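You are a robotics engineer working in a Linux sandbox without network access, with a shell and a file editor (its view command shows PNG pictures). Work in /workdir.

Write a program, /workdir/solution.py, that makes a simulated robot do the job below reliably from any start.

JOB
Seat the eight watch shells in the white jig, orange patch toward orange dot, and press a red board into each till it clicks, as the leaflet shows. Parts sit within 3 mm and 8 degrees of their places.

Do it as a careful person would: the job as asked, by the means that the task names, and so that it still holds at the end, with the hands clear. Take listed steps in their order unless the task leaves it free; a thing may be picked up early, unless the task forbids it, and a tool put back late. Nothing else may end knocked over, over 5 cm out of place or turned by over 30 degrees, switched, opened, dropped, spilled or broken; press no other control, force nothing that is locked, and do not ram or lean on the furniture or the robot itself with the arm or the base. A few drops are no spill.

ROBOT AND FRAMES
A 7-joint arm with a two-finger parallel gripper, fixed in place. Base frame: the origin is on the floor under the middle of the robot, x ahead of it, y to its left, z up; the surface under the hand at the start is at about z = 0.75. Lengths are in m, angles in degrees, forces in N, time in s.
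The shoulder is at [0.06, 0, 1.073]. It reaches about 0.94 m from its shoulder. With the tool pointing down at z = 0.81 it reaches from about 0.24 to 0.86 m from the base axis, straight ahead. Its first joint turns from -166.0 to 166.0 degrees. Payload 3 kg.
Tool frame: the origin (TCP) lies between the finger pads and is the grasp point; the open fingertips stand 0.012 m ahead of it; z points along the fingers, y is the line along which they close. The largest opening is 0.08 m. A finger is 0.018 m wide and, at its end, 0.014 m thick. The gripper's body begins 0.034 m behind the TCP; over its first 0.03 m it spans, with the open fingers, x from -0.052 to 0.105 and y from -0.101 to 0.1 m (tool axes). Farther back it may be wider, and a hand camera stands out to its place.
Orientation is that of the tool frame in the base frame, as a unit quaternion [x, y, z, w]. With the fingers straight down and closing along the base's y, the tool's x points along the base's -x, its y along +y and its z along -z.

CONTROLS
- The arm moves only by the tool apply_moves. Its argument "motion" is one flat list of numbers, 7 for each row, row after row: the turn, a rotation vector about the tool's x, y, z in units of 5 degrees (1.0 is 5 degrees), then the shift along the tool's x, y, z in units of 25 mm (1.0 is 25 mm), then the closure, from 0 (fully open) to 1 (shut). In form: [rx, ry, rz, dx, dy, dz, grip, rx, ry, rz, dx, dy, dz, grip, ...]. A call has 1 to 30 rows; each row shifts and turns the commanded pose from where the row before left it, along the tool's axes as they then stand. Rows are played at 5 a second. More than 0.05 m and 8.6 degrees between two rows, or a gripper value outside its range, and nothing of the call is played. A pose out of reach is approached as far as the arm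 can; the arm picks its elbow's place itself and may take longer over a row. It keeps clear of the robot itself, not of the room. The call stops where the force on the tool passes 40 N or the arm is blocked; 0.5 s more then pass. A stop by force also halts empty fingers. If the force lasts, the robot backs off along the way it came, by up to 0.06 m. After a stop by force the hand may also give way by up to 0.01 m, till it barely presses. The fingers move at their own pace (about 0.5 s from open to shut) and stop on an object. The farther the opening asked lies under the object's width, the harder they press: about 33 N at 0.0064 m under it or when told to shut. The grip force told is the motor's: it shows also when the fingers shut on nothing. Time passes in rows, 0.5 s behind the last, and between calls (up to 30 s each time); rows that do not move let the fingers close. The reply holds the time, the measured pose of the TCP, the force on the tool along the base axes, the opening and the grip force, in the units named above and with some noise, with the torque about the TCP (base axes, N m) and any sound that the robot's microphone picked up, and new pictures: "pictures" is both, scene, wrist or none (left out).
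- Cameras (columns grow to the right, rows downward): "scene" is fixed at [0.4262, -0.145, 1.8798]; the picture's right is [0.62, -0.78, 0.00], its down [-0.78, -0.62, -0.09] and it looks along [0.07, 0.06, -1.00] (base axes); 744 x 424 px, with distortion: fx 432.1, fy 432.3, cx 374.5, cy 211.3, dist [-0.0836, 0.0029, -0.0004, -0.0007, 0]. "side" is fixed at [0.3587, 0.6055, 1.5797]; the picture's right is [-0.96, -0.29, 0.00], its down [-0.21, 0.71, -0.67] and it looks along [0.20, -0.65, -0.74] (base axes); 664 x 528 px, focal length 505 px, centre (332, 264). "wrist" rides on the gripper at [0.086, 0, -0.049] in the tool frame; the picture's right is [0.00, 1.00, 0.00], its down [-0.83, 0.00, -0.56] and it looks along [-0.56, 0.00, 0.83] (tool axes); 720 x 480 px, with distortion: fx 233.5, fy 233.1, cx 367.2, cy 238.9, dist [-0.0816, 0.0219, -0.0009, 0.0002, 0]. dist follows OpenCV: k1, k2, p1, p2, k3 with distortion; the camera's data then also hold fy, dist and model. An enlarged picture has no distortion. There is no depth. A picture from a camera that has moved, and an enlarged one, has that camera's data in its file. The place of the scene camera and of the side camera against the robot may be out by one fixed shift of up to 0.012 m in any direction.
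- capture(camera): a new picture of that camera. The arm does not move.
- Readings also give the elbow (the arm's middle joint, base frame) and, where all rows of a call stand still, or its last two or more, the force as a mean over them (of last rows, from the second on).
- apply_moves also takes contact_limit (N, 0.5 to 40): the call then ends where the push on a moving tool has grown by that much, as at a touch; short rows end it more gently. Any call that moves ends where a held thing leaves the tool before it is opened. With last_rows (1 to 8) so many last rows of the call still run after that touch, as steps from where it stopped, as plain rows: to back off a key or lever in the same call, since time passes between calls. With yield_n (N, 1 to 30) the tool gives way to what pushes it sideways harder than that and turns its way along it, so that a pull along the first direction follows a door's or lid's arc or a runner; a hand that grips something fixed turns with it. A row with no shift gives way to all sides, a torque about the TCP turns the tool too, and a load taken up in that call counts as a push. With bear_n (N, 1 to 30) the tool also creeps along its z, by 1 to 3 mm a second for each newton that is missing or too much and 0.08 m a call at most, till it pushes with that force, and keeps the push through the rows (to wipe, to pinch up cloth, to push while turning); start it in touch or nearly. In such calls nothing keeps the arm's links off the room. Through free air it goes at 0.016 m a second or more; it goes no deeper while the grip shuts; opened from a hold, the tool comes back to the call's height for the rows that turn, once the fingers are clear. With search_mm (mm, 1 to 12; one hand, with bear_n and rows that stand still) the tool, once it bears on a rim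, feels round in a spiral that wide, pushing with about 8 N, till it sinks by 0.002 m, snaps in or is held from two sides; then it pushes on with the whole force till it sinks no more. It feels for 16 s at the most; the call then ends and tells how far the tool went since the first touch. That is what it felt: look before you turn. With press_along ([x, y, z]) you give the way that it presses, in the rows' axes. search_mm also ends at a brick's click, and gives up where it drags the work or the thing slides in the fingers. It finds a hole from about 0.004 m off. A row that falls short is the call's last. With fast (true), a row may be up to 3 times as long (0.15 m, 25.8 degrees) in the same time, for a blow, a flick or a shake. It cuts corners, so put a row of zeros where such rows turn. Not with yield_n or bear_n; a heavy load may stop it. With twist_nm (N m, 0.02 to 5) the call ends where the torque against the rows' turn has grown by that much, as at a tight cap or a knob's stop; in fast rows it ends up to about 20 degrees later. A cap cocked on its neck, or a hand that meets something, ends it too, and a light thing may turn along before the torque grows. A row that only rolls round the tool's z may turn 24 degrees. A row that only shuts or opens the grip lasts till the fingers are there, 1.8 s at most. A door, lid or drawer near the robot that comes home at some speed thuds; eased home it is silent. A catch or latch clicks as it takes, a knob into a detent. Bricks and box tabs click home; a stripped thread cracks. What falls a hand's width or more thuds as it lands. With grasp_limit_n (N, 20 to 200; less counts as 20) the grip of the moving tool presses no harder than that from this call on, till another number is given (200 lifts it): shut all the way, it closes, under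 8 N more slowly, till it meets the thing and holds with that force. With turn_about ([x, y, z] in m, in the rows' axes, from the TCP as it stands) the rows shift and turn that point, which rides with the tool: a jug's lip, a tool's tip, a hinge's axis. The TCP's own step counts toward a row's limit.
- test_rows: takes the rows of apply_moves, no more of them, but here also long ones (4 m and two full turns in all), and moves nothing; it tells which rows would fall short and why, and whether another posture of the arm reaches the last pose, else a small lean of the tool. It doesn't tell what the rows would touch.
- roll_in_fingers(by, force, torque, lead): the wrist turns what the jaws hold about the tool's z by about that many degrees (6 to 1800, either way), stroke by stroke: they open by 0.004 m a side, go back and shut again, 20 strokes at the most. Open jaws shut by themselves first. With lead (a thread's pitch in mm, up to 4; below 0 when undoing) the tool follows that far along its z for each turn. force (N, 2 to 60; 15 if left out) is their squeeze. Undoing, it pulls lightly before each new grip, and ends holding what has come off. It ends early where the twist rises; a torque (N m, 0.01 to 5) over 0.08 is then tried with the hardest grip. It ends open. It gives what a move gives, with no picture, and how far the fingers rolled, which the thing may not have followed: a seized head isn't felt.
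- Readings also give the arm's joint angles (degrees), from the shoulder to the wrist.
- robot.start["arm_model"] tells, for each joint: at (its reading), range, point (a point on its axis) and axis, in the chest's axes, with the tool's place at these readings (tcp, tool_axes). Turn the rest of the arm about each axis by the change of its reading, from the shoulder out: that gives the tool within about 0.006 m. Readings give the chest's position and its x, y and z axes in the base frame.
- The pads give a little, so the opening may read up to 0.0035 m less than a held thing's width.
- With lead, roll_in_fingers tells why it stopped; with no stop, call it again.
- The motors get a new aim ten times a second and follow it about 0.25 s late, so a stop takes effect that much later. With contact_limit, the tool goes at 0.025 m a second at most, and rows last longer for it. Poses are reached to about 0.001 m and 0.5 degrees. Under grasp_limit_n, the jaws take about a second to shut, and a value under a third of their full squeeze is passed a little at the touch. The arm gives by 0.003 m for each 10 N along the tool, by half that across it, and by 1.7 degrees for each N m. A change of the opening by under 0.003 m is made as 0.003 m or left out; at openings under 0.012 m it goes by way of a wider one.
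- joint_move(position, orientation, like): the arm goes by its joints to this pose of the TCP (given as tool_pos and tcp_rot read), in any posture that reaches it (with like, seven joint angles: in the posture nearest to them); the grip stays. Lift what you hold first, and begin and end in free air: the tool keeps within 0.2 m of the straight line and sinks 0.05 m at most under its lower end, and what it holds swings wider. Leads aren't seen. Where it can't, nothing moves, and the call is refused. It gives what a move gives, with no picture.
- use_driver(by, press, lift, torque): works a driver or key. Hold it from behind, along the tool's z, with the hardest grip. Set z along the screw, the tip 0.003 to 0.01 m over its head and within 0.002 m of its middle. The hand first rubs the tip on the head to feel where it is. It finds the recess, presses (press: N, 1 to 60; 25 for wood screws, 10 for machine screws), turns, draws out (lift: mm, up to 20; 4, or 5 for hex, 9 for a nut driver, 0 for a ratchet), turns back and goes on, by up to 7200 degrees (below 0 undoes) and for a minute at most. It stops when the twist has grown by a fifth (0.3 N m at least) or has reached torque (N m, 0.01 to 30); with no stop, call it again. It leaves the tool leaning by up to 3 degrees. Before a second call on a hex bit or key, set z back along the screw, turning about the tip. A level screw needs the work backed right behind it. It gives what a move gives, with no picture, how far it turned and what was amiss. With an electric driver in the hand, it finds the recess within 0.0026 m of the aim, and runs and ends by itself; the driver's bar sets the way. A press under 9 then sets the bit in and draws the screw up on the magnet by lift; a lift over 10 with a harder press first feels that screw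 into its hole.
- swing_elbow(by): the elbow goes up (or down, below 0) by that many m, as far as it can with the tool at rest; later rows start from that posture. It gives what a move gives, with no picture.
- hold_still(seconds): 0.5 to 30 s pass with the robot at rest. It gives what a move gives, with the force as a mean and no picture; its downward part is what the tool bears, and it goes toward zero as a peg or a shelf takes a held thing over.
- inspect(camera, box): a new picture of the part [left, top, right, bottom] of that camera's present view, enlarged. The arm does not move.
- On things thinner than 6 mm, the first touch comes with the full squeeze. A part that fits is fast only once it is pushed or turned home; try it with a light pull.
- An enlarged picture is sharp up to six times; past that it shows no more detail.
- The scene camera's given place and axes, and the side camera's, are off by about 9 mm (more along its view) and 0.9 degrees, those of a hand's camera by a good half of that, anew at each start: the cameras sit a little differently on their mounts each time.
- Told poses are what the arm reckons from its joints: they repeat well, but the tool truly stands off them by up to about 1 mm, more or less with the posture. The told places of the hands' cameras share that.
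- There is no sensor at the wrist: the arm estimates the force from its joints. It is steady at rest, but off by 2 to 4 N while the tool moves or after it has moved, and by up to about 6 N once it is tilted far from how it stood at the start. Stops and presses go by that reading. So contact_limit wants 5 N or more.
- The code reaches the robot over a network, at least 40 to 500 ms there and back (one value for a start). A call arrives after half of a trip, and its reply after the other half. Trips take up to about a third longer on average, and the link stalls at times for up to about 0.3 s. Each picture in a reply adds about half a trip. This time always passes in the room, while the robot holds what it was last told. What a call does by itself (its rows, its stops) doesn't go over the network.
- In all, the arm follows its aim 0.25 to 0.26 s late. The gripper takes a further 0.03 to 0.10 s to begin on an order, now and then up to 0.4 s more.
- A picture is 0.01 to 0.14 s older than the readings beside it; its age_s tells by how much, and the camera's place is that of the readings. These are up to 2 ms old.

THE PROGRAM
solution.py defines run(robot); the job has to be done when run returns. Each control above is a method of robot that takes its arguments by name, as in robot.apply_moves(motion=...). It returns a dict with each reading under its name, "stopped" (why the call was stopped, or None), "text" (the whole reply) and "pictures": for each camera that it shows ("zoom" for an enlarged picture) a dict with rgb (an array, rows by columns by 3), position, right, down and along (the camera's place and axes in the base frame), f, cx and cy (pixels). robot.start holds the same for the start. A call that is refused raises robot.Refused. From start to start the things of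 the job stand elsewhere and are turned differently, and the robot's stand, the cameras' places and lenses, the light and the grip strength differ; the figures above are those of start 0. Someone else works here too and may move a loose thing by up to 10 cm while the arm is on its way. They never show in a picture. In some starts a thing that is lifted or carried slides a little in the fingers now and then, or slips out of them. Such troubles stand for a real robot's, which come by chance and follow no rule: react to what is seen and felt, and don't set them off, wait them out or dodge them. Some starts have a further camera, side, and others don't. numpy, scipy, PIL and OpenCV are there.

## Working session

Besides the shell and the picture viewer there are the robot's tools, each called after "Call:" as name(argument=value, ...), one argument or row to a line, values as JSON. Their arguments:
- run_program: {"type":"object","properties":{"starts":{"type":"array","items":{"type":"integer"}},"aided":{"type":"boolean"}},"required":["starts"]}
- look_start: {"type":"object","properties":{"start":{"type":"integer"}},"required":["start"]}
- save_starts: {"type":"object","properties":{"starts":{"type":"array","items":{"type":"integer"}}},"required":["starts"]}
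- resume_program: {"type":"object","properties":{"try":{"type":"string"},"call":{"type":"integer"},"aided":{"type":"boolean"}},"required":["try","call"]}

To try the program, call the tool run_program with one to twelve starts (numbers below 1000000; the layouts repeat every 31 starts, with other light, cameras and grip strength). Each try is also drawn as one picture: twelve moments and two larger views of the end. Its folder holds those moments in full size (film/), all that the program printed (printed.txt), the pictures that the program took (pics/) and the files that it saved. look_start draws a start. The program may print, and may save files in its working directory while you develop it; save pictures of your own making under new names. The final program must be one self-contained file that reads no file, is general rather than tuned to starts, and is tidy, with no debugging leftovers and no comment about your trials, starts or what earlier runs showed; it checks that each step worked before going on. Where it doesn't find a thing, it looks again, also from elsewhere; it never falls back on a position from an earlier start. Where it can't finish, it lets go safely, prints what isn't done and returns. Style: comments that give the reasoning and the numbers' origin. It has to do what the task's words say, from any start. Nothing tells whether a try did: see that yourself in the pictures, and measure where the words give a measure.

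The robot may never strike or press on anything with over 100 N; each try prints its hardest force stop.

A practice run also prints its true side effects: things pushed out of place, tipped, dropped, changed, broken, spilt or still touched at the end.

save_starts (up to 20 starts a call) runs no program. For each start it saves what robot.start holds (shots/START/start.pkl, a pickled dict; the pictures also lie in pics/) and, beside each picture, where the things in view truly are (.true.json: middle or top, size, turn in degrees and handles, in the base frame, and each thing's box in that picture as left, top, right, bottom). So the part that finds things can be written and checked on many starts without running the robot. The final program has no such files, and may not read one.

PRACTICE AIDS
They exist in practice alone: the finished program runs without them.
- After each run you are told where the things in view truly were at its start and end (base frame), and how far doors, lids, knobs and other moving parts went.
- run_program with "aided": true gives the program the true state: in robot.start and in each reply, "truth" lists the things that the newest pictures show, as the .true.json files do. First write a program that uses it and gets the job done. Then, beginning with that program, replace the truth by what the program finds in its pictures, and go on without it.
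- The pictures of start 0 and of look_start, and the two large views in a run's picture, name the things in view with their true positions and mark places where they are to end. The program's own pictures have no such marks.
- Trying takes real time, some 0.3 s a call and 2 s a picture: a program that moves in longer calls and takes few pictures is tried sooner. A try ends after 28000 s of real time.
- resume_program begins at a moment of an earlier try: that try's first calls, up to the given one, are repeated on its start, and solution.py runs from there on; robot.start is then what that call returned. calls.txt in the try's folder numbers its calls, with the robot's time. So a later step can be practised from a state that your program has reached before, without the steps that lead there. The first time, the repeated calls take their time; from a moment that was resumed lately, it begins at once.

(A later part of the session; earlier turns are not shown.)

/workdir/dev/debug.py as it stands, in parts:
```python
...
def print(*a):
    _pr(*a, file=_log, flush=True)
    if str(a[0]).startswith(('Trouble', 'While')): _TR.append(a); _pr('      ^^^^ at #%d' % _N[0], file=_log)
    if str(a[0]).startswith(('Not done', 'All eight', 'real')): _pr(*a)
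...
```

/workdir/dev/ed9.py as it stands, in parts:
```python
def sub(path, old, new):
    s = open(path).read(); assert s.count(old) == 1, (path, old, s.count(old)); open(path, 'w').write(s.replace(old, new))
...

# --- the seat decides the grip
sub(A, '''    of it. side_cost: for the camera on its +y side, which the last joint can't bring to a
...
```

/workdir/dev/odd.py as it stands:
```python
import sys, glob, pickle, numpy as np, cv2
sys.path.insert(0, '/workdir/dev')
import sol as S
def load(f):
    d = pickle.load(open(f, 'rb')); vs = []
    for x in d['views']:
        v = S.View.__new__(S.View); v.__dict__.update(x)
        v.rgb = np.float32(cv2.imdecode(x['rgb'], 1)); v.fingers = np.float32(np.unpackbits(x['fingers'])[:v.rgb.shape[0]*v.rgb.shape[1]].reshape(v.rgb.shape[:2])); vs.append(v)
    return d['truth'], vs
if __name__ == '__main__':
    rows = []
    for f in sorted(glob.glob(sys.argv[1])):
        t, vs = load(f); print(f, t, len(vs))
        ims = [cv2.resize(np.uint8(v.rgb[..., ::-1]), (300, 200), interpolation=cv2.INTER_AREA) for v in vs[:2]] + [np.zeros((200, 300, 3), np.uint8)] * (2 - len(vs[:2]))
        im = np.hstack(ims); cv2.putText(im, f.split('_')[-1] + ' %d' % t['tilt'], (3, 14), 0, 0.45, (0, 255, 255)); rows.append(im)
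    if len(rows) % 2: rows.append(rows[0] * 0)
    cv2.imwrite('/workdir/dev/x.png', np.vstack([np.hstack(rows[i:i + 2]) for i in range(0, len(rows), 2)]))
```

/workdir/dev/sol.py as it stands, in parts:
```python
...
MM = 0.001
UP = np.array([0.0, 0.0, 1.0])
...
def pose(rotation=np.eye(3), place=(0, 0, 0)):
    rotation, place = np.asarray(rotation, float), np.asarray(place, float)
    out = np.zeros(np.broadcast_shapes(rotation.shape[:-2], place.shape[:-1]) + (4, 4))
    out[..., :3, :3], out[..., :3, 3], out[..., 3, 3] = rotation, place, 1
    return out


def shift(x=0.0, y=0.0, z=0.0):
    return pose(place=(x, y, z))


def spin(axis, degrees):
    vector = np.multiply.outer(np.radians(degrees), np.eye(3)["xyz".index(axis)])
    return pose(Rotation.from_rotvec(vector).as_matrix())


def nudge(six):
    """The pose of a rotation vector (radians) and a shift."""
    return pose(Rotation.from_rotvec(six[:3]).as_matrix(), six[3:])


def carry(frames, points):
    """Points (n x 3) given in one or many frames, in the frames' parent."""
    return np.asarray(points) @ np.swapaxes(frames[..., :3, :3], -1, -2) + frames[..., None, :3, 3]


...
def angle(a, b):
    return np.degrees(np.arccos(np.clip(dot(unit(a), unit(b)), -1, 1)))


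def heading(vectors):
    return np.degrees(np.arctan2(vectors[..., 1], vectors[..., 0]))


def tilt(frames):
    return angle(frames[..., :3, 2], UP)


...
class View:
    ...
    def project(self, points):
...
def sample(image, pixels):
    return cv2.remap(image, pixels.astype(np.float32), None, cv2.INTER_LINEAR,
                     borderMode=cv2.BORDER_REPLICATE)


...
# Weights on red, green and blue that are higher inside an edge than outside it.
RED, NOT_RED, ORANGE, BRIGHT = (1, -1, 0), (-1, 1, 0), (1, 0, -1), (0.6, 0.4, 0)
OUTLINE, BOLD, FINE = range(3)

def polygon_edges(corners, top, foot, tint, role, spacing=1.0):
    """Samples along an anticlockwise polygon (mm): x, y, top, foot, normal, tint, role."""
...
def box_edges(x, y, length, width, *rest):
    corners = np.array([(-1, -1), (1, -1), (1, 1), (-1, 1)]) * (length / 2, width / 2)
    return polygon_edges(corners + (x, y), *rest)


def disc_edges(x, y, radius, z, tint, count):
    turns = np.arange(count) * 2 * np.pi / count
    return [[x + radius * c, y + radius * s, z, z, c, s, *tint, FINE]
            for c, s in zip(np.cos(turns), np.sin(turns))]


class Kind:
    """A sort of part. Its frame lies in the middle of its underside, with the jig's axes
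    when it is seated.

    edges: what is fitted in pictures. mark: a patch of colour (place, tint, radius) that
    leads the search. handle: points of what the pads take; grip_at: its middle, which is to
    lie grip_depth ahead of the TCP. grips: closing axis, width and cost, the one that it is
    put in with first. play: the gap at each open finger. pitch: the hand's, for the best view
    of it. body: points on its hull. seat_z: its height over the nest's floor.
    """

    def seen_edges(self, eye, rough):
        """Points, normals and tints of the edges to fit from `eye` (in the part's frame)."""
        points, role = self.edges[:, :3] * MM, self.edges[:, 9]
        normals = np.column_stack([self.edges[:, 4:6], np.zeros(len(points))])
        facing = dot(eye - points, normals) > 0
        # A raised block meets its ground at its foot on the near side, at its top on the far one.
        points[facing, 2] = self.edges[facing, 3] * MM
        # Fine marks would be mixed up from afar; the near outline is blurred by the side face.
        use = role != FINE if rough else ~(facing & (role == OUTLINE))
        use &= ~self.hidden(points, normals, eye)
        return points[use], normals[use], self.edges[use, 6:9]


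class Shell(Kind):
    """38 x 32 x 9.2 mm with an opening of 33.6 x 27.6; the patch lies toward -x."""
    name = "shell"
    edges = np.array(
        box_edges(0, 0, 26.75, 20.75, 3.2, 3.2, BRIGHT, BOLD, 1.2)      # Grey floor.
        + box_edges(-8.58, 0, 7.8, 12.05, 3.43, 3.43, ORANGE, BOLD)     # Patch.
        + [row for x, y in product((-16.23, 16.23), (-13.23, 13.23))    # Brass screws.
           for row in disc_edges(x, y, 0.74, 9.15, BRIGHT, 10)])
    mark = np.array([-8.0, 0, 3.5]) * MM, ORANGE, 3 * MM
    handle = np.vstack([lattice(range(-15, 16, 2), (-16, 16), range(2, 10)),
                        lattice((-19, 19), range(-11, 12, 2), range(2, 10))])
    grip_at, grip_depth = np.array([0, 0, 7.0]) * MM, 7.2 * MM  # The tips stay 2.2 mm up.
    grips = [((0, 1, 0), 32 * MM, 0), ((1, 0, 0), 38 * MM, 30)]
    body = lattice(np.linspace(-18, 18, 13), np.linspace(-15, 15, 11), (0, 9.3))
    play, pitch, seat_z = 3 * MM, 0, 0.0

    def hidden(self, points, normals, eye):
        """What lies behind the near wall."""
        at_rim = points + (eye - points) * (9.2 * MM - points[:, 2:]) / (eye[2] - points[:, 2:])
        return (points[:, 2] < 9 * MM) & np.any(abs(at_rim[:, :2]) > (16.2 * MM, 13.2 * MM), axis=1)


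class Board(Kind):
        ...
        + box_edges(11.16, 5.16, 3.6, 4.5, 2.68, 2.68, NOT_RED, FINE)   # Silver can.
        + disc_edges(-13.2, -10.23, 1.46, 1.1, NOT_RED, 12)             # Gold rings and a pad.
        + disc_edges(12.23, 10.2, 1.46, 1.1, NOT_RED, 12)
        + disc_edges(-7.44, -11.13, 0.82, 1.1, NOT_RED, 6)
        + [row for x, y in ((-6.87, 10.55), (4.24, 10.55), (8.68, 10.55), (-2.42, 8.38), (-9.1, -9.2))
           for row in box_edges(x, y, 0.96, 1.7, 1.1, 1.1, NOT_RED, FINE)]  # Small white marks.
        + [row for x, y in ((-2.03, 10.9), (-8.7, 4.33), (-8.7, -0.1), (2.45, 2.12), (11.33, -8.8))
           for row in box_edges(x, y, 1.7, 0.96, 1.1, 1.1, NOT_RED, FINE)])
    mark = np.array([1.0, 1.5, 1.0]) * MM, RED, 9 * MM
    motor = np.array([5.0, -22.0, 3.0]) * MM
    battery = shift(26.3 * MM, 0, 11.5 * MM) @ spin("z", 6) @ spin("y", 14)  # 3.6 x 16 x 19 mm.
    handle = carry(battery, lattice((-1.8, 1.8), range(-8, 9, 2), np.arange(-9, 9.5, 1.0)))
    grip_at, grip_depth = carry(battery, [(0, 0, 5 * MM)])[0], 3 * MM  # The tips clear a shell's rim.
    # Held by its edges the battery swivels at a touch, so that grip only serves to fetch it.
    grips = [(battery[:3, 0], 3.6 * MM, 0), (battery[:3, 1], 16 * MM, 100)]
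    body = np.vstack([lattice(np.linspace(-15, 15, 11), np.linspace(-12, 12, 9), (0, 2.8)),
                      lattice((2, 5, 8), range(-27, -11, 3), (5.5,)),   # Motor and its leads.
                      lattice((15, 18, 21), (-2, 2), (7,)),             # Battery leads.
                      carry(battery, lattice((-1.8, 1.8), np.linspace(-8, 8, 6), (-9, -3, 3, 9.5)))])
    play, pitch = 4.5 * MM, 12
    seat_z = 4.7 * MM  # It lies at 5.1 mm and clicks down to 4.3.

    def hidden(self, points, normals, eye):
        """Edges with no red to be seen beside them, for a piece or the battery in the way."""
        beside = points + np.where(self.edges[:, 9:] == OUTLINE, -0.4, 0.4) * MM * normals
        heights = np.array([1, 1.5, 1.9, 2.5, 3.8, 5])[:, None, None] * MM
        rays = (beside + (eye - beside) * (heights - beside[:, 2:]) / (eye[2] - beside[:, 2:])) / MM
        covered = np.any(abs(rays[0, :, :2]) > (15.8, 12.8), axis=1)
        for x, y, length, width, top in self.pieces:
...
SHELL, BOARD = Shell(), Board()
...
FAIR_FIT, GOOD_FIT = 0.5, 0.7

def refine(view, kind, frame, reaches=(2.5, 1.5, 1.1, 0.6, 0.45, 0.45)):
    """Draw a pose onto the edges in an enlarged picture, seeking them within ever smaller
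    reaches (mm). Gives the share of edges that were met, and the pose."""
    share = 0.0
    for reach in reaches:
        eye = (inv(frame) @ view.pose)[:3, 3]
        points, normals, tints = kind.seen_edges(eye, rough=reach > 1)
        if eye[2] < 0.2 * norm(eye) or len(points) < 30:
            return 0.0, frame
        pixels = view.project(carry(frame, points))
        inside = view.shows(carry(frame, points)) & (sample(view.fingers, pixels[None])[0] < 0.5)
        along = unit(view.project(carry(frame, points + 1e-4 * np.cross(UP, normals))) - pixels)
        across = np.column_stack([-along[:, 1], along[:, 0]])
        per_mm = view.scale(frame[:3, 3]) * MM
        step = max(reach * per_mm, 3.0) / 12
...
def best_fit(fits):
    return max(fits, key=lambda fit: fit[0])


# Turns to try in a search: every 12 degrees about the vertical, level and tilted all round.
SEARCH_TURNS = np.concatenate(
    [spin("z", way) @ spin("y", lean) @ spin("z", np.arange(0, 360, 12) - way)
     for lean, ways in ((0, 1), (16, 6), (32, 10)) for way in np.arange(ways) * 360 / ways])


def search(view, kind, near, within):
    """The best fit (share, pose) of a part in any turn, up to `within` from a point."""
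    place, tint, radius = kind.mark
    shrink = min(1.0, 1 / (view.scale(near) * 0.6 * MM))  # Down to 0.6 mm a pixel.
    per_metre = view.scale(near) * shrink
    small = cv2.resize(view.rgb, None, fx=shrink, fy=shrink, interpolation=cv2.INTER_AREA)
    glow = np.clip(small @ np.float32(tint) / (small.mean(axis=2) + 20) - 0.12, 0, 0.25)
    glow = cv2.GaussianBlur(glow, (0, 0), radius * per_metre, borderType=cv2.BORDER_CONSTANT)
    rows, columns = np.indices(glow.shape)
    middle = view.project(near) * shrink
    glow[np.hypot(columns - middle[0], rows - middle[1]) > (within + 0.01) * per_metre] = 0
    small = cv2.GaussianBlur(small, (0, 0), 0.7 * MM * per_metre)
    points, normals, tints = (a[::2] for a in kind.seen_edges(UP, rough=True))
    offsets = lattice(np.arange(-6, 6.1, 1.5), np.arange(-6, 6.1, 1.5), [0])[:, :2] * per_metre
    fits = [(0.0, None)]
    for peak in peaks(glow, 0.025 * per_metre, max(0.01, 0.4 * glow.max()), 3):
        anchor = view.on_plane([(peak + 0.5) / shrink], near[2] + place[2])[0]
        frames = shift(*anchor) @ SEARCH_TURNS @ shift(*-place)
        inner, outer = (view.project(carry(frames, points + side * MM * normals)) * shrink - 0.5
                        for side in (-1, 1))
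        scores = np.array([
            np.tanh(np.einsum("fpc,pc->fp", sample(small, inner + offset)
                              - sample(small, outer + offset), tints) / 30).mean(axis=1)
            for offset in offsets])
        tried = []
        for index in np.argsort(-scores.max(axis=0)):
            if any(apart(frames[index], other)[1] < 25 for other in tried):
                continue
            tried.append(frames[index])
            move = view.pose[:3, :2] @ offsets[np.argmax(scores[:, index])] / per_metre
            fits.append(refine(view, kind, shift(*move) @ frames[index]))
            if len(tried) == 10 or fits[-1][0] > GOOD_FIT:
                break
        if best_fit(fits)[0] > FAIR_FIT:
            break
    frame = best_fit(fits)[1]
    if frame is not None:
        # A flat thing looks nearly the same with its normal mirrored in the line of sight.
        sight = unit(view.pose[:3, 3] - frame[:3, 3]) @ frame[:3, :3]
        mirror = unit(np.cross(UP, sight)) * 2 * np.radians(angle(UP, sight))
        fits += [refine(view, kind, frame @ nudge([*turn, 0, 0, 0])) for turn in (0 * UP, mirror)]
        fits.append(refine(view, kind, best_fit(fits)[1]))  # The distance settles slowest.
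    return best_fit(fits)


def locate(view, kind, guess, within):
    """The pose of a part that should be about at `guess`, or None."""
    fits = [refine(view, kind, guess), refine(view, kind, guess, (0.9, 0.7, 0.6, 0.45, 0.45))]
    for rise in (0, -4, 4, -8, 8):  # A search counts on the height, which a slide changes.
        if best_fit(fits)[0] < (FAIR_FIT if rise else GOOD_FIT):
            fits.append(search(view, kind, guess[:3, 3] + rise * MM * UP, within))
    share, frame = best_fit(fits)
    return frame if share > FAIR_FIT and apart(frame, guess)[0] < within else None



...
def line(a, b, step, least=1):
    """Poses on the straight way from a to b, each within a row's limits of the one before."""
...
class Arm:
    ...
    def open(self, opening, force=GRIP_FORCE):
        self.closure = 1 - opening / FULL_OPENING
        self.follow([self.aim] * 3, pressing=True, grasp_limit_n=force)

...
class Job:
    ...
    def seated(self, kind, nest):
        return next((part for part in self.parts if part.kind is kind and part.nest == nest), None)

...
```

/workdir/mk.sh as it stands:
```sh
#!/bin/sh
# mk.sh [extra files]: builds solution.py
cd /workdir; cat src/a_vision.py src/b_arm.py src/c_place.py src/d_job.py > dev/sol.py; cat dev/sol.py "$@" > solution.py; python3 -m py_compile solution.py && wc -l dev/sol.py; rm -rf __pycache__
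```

View /workdir/dev/x.png

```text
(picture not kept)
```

```bash
cd /workdir && cat > dev/us.py <<'EOF'
import sys; sys.path.insert(0, '/workdir/dev')
from odd import *
from sol import *
t, vs = load('/workdir/runs/044_start2/odd5.pkl')
ims = []
f = shift(0.562, 0.297, 0.7632) @ spin('z', 44)
for v in vs:
    g = np.dstack(np.meshgrid(np.arange(-30, 30, 0.1) * MM, np.arange(25, -25, -0.1) * MM, [0.0]))
    im = np.uint8(255 * (sample(v.rgb, v.project(carry(f, g)))[..., ::-1] / 255) ** 0.6).copy()
    for x in range(-20, 21, 5): cv2.line(im, (int((x + 30) / 0.1), 0), (int((x + 30) / 0.1), 12), (0, 255, 255)); cv2.putText(im, str(x), (int((x + 30) / 0.1) + 2, 22), 0, 0.4, (0, 255, 255))
    for y in range(-20, 21, 5): cv2.line(im, (0, int((25 - y) / 0.1)), (12, int((25 - y) / 0.1)), (0, 255, 255)); cv2.putText(im, str(y), (13, int((25 - y) / 0.1) + 4), 0, 0.4, (0, 255, 255))
    ims.append(im); print(((inv(f) @ v.pose)[:3, 3] * 1000).round())
cv2.imwrite('/workdir/dev/x.png', np.vstack([np.hstack(ims[:2]), np.hstack(ims[2:])]))
EOF
python3 dev/us.py
```

```text
[-81.  10. 166.]
[-11. -81. 166.]
[ 82. -10. 166.]
[ 10.  81. 166.]
```

View /workdir/dev/x.png

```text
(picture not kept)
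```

```bash
cd /workdir && cat > dev/ed10.py <<'EOF'
exec(open('dev/ed9.py').read().split('# --- the seat')[0])
sub(A, '''RED, NOT_RED, ORANGE, BRIGHT = (1, -1, 0), (-1, 1, 0), (1, 0, -1), (0.6, 0.4, 0)
''', '''RED, NOT_RED, ORANGE = (1, -1, 0), (-1, 1, 0), (1, 0, -1)
BRIGHT, BLACK = (0.6, 0.4, 0), (0.3, -0.7, -0.6)
''')
sub(A, '''class Kind:
    """A sort of part. Its frame lies in the middle of its underside, with the jig's axes
    when it is seated.

    edges: what is fitted in pictures. mark: a patch of colour (place, tint, radius) that
    leads the search. handle: points of what the pads take; grip_at: its middle, which is to
    lie grip_depth ahead of the TCP. grips: closing axis, width and cost, the one that it is
    put in with first. play: the gap at each open finger. pitch: the hand's, for the best view
    of it. body: points on its hull. seat_z: its height over the nest's floor.
    """

''', '''class Face:
    """One side of a part as pictures show it, in a frame whose z points out of it.

    edges: what is fitted. mark: a patch of colour that leads the search, as its place, its
    tint, the least of that tint for its brightness, and its radius.
    """

    def __init__(self, edges, mark):
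        self.edges, self.mark = np.array(edges), mark

    def hidden(self, points, normals, eye):
        return np.zeros(len(points), bool)

''')
sub(A, '''class Shell(Kind):
''', '''class Kind(Face):
    """A sort of part, and its upper side. Its frame lies in the middle of its underside, with
    the jig's axes when it is seated.

    underside: in that frame turned over about x. handle: points of what the pads take;
    grip_at: its middle, which is to lie grip_depth ahead of the TCP. grips: closing axis, width
    and cost, the one that it is put in with first. play: the gap at each open finger. pitch:
    the hand's, for the best view of it. body: points on its hull. seat_z: its height over the
    nest's floor. hinge: where it is held to be turned over, or hinge_shifts aside from there.
    """

    def __init__(self):
        super().__init__(self.edges, self.mark)


class Shell(Kind):
''')
sub(A, '''    mark = np.array([-8.0, 0, 3.5]) * MM, ORANGE, 3 * MM
''', '''    mark = np.array([-8.0, 0, 3.5]) * MM, ORANGE, 0.12, 3 * MM
    underside = Face(  # Glare changes all but its outline, whose corners are rounded by 6.5 mm.
        polygon_edges([(np.copysign(12.5, c) + 6.5 * c, np.copysign(9.5, s) + 6.5 * s)
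                       for turn in np.radians(np.arange(7.5, 360, 15))
                       for c, s in [(np.cos(turn), np.sin(turn))]], -1.2, -6.3, BLACK, BOLD),
        (np.array([0, 0, -3]) * MM, BLACK, -0.85, 9 * MM))
''')
sub(A, '''    play, pitch, seat_z = 3 * MM, 0, 0.0
''', '''    play, pitch, seat_z = 3 * MM, 0, 0.0
    hinge, hinge_shifts = np.array([0, 0, 4.6]) * MM, (-11 * MM, 0, 11 * MM)
''')
sub(A, '''    mark = np.array([1.0, 1.5, 1.0]) * MM, RED, 9 * MM
''', '''    mark = np.array([1.0, 1.5, 1.0]) * MM, RED, 0.12, 9 * MM
    underside = Face(
        polygon_edges([(-15.83, -8.0), (-11.0, -12.83), (15.83, -12.83), (15.83, 12.83),
                       (-15.83, 12.83)], 0, -0.5, RED, OUTLINE, 1.2)
        + [row for piece in ((-0.72, 2.52, 11.4, 5.15), (-10.57, 4.08, 4.55, 7.2),  # Label, can
                             (5.6, -5.2, 7.6, 7.25), (9.45, 7.65, 6.4, 2.95))       # and chips.
           for row in box_edges(*piece, 0, 0, NOT_RED, BOLD, 1.1)]
        + [row for x, y, radius in ((-9.18, -4.14, 2.1), (-2.46, -4.14, 2.1), (-13.2, 10.2, 1.46))
           for row in disc_edges(x, y, radius, 0, NOT_RED, 12)],                    # Gold pads.
        (np.zeros(3), RED, 0.12, 9 * MM))
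''')
sub(A, '''    play, pitch = 4.5 * MM, 12
''', '''    play, pitch, hinge, hinge_shifts = 4.5 * MM, 12, battery[:3, 3], (0,)
''')
sub(A, '''def refine(view, kind, frame,''', '''def refine(view, face, frame,''')
sub(A, '''kind.seen_edges(eye, rough=reach > 1)''', '''face.seen_edges(eye, rough=reach > 1)''')
sub(A, '''# Turns to try in a search: every 12 degrees about the vertical, level and tilted all round.
SEARCH_TURNS = np.concatenate(
    [spin("z", way) @ spin("y", lean) @ spin("z", np.arange(0, 360, 12) - way)
     for lean, ways in ((0, 1), (16, 6), (32, 10)) for way in np.arange(ways) * 360 / ways])


def search(view, kind, near, within):
    """The best fit (share, pose) of a part in any turn, up to `within` from a point."""
    place, tint, radius = kind.mark
''', '''# Turns to try in a search: every 12 degrees about a face's normal, which leans by so much in
# so many ways. Only a part that has fallen lies steeply.
FLAT_TURNS, STEEP_TURNS = (
    np.concatenate([spin("z", way) @ spin("y", lean) @ spin("z", np.arange(0, 360, 12) - way)
                    for lean, ways in leans for way in np.arange(ways) * 360 / ways])
    for leans in (((0, 1), (16, 6), (32, 10)), ((50, 15), (68, 18), (86, 20))))


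def search(view, face, near, within, turns=FLAT_TURNS):
    """The best fit (share, pose) of a face in any of these turns, up to `within` from a point."""
    place, tint, least, radius = face.mark
    turns = turns[angle(turns[:, :3, 2], view.pose[:3, 3] - near) < 78]  # Others are seen edge-on.
''')
sub(A, '''(small.mean(axis=2) + 20) - 0.12, 0, 0.25)''', '''(small.mean(axis=2) + 20) - least, 0, 0.25)''')
sub(A, '''(a[::2] for a in kind.seen_edges(UP, rough=True))''', '''(a[::2] for a in face.seen_edges(UP, rough=True))''')
sub(A, '''@ SEARCH_TURNS @''', '''@ turns @''')
sub(A, '''fits.append(refine(view, kind, shift(*move) @ frames[index]))''', '''fits.append(refine(view, face, shift(*move) @ frames[index]))''')
sub(A, '''[refine(view, kind, frame @ nudge(''', '''[refine(view, face, frame @ nudge(''')
sub(A, '''fits.append(refine(view, kind, best_fit(fits)[1]))''', '''fits.append(refine(view, face, best_fit(fits)[1]))''')
sub(A, '''def locate(view, kind, guess, within):
''', '''def search_fallen(views, kind, near, within):
    """The pose of a part that lies steeply or upside down, or None. A steep one is up to 20 mm
    higher than a flat one. The underside comes last, since a shell's outline is alike on both."""
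    for face, turns, flip in ((kind, STEEP_TURNS, 0), (kind.underside, FLAT_TURNS, 180)):
        share, frame = best_fit(search(view, face, near + rise * MM * UP, within, turns)
                                for view in views for rise in (0, 8, 16, -8))
        if share > (FAIR_FIT + GOOD_FIT) / 2:  # Among so many turns, chance fits are better too.
            return frame @ spin("x", flip)
    return None


def locate(view, kind, guess, within):
''')
EOF
python3 dev/ed10.py && ./mk.sh && cp dev/solution_043.py solution.py && cat > dev/of.py <<'EOF'
import sys, time; sys.path.insert(0, '/workdir/dev')
from odd import *
from sol import *
np.set_printoptions(suppress=True, precision=1)
def P(s, f): return '%.2f' % s + ('' if f is None else ' %s y%.0f t%.0f' % (f[:3, 3] * 1000, heading(f[:3, 0]), tilt(f)))
for f in sorted(glob.glob(sys.argv[1])):
    t, vs = load(f); kind = BOARD if 'board' in t['name'] else SHELL
    near = np.r_[t['centre'][:2], 0.756 if t['centre'][2] < 0.775 else 0.772]
    print(f[5:], kind.name, t['centre'], t['yaw'], t['tilt']); t0 = time.process_time()
    for v in vs:
        print('    flat', P(*search(v, kind, near, 0.025)), '| steep', P(*best_fit(search(v, kind, near + r * MM * UP, 0.025, STEEP_TURNS) for r in (0, 8, 16, -8))),
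          '| under', P(*best_fit(search(v, kind.underside, near + r * MM * UP, 0.025) for r in (0, 8, 16, -8))))
    print('    cpu %.0f' % (time.process_time() - t0))
EOF
OMP_NUM_THREADS=1 python3 dev/of.py 'runs/044_*/odd*.pkl'
```

```text
1629 dev/sol.py
044_start1/odd1.pkl board [0.799, -0.164, 0.769] 130.0 43
    flat 0.81 [ 802.9 -178.   765.5] y130 t43 | steep 0.81 [ 802.9 -178.   765.4] y130 t43 | under 0.35 [ 801.6 -178.5  774.9] y139 t16
    flat 0.81 [ 802.4 -178.6  764.3] y130 t43 | steep 0.82 [ 802.5 -178.7  764.5] y130 t43 | under 0.37 [ 799.8 -177.8  760.9] y128 t41
    cpu 6
044_start1/odd2.pkl board [0.549, -0.088, 0.782] -77.0 64
    flat 0.82 [ 519.6 -111.9  759.1] y176 t26 | steep 0.84 [ 519.4 -111.8  759.5] y176 t26 | under 0.40 [ 516.4 -109.5  766.6] y-5 t40
    flat 0.79 [556.2 -74.4 784.9] y-77 t63 | steep 0.79 [556.2 -74.4 784.8] y-77 t64 | under 0.35 [556.7 -66.  777. ] y-88 t8
    flat 0.60 [ 568.4 -102.7  761.7] y91 t1 | steep 0.79 [556.5 -75.6 785. ] y-77 t64 | under 0.37 [ 524.4 -112.   765.9] y176 t29
    flat 0.84 [ 520.1 -111.9  759.3] y175 t25 | steep 0.53 [ 568.6 -101.9  762.5] y91 t1 | under 0.36 [ 521.2 -109.4  764.2] y175 t24
    cpu 26
044_start1/odd3.pkl board [0.568, -0.029, 0.782] 62.0 55
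    flat 0.21 [558.9 -32.2 783.3] y-31 t24 | steep 0.78 [555.8 -36.8 782.5] y62 t55 | under 0.34 [532.1 -42.6 763. ] y130 t42
    flat 0.25 [538.4 -34.  774. ] y-58 t31 | steep 0.84 [522.4 -39.3 761.5] y-47 t0 | under 0.28 [529.7 -41.6 775.9] y156 t32
    flat 0.28 [560.6 -30.9 768.2] y10 t34 | steep 0.80 [555.2 -37.2 781.5] y62 t55 | under 0.31 [550.5 -37.9 777.7] y15 t32
    flat 0.37 [556.7 -37.  779. ] y56 t69 | steep 0.79 [556.  -37.5 781.7] y62 t56 | under 0.33 [555.3 -47.8 773.4] y-18 t30
    cpu 20
044_start1/odd4.pkl board [0.581, -0.143, 0.751] -45.0 156
    flat 0.37 [ 568.5 -140.5  757.8] y-45 t25 | steep 0.36 [ 568.5 -140.5  757.6] y-45 t25 | under 0.92 [ 568.3 -140.2  758.8] y-45 t25
    flat 0.27 [ 569.7 -135.4  745.8] y-14 t64 | steep 0.38 [ 566.8 -138.7  755. ] y-143 t92 | under 0.89 [ 568.2 -140.4  758. ] y-45 t24
    flat 0.32 [ 564.1 -138.6  751.5] y138 t30 | steep 0.38 [ 568.  -143.8  750.8] y-42 t36 | under 0.94 [ 568.2 -140.5  758. ] y-45 t24
    flat 0.33 [ 568.9 -141.   757.2] y-45 t24 | steep 0.33 [ 568.9 -141.   757.1] y-45 t24 | under 0.93 [ 568.7 -140.7  758.1] y-45 t24
    cpu 13
044_start1/odd5.pkl board [0.556, -0.142, 0.753] 72.0 156
    flat 0.29 [ 562.5 -154.9  753. ] y68 t33 | steep 0.34 [ 554.6 -161.9  760.3] y101 t70 | under 0.92 [ 558.1 -154.3  761. ] y72 t23
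    flat 0.27 [ 556.6 -160.   762.2] y-108 t32 | steep 0.34 [ 568.4 -145.6  748.4] y-107 t47 | under 0.85 [ 557.6 -154.9  762.4] y72 t25
    flat 0.24 [ 557.1 -154.9  754.9] y-87 t16 | steep 0.77 [ 580.2 -139.1  775.9] y-74 t84 | under 0.86 [ 557.4 -154.6  760.9] y72 t24
    flat 0.27 [ 563.1 -154.   756.4] y-26 t38 | steep 0.54 [ 585.7 -155.6  754.2] y66 t45 | under 0.91 [ 557.9 -155.2  761. ] y72 t24
    cpu 21
044_start1/odd6.pkl board [0.539, -0.129, 0.751] 54.0 155
    flat 0.24 [ 543.6 -126.2  755.6] y161 t32 | steep 0.47 [ 524.5 -135.1  774.6] y144 t45 | under 0.28 [ 544.3 -145.2  757.5] y-30 t33
    flat 0.24 [ 578.1 -141.   756.3] y50 t35 | steep 0.61 [ 577.5 -139.7  750.5] y169 t92 | under 0.26 [ 565.3 -139.8  755.3] y-13 t28
    flat 0.22 [ 537.1 -131.9  758.5] y78 t35 | steep 0.31 [ 533.9 -128.7  754.8] y-162 t48 | under 0.79 [ 557.8 -156.6  761. ] y70 t24
    flat 0.47 [ 558.  -157.2  760.3] y74 t31 | steep 0.31 [ 552.8 -144.1  773.1] y-69 t87 | under 0.89 [ 537.3 -142.2  758.4] y54 t25
    cpu 33
044_start2/odd1.pkl board [0.601, -0.008, 0.782] -157.0 75
    flat 0.45 [626.4  -2.1 772.1] y-176 t34 | steep 0.80 [616.6  -4.5 785.2] y-156 t75 | under 0.37 [626.3  -2.7 774.8] y16 t28
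    flat 0.26 [615.4   1.4 773.1] y-105 t35 | steep 0.69 [615.7  -4.2 785.3] y-157 t75 | under 0.42 [625.5  35.  784.8] y-83 t50
    flat 0.33 [572.   24.9 778. ] y-67 t94 | steep 0.27 [614.8  27.4 764.7] y-100 t84 | under 0.30 [572.2  27.2 788. ] y16 t30
    flat 0.16 [607.5  -8.1 775.9] y134 t22 | steep 0.30 [611.5   1.2 792. ] y-71 t89 | under 0.24 [614.4  -5.4 781.9] y-47 t42
    cpu 28
044_start2/odd2.pkl shell [0.68, 0.067, 0.769] 88.0 173
    flat 0.27 [695.4  34.7 757.9] y-95 t61 | steep 0.30 [693.9  36.7 770.4] y-72 t49 | under 0.90 [679.5  67.4 772.1] y-92 t10
    flat 0.25 [694.7  39.2 760.9] y-70 t28 | steep 0.36 [701.5  57.7 748.5] y54 t45 | under 0.46 [677.1  64.1 767.7] y3 t23
    flat 0.28 [693.2  38.3 754.8] y-104 t39 | steep 0.32 [701.8  49.9 760. ] y41 t70 | under 0.88 [680.   67.3 775.2] y-92 t7
    flat 0.25 [706.5  46.7 749.4] y-13 t23 | steep 0.36 [703.   45.1 747.1] y-25 t41 | under 0.88 [679.7  66.7 771.9] y88 t5
    cpu 11
044_start2/odd3.pkl board [0.566, -0.103, 0.77] -129.0 55
    flat 0.41 [598.5 -99.  768.1] y-36 t33 | steep 0.49 [595.7 -93.6 751.7] y-161 t49 | under 0.34 [601.9 -99.9 764.1] y-42 t32
    flat 0.20 [588.4 -96.5 756.9] y70 t19 | steep 0.59 [588.2 -91.9 749.1] y-70 t65 | under 0.34 [ 596.2 -101.1  774.9] y-72 t28
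    flat 0.22 [567.2 -96.2 754.6] y144 t34 | steep 0.41 [595.6 -94.9 769.9] y-37 t51 | under 0.33 [593.7 -98.2 754.5] y51 t15
    flat 0.59 [603.3 -99.7 762. ] y-41 t32 | steep 0.54 [579.9 -94.9 771.6] y-130 t54 | under 0.30 [ 576.3 -103.5  757.3] y-51 t34
    cpu 25
044_start2/odd4.pkl shell [0.632, 0.251, 0.766] -72.0 44
    flat 0.99 [630.8 254.8 763.7] y-71 t44 | steep 0.99 [630.7 254.8 764. ] y-71 t44 | under 0.70 [632.2 249.5 774. ] y-77 t39
    flat 0.94 [630.6 254.2 764. ] y-72 t44 | steep 0.94 [630.6 254.2 764.1] y-72 t44 | under 0.68 [631.1 252.1 770.6] y105 t52
    flat 0.91 [631.  254.4 763.7] y-72 t44 | steep 0.93 [631.  254.4 763.8] y-72 t44 | under 0.60 [618.  238.3 743.9] y19 t37
    flat 0.00 | steep 0.00 | under 0.66 [638.8 240.8 743. ] y15 t16
    cpu 9
044_start2/odd5.pkl shell [0.562, 0.297, 0.759] 44.0 180
    flat 0.00 | steep 0.00 | under 0.87 [561.8 298.4 762.9] y-136 t2
    flat 0.00 | steep 0.00 | under 0.96 [561.8 298.3 762.1] y44 t4
    flat 0.00 | steep 0.00 | under 0.90 [561.2 297.4 759.2] y43 t8
    flat 0.00 | steep 0.00 | under 0.92 [562.3 298.2 761.5] y44 t4
    cpu 3
```

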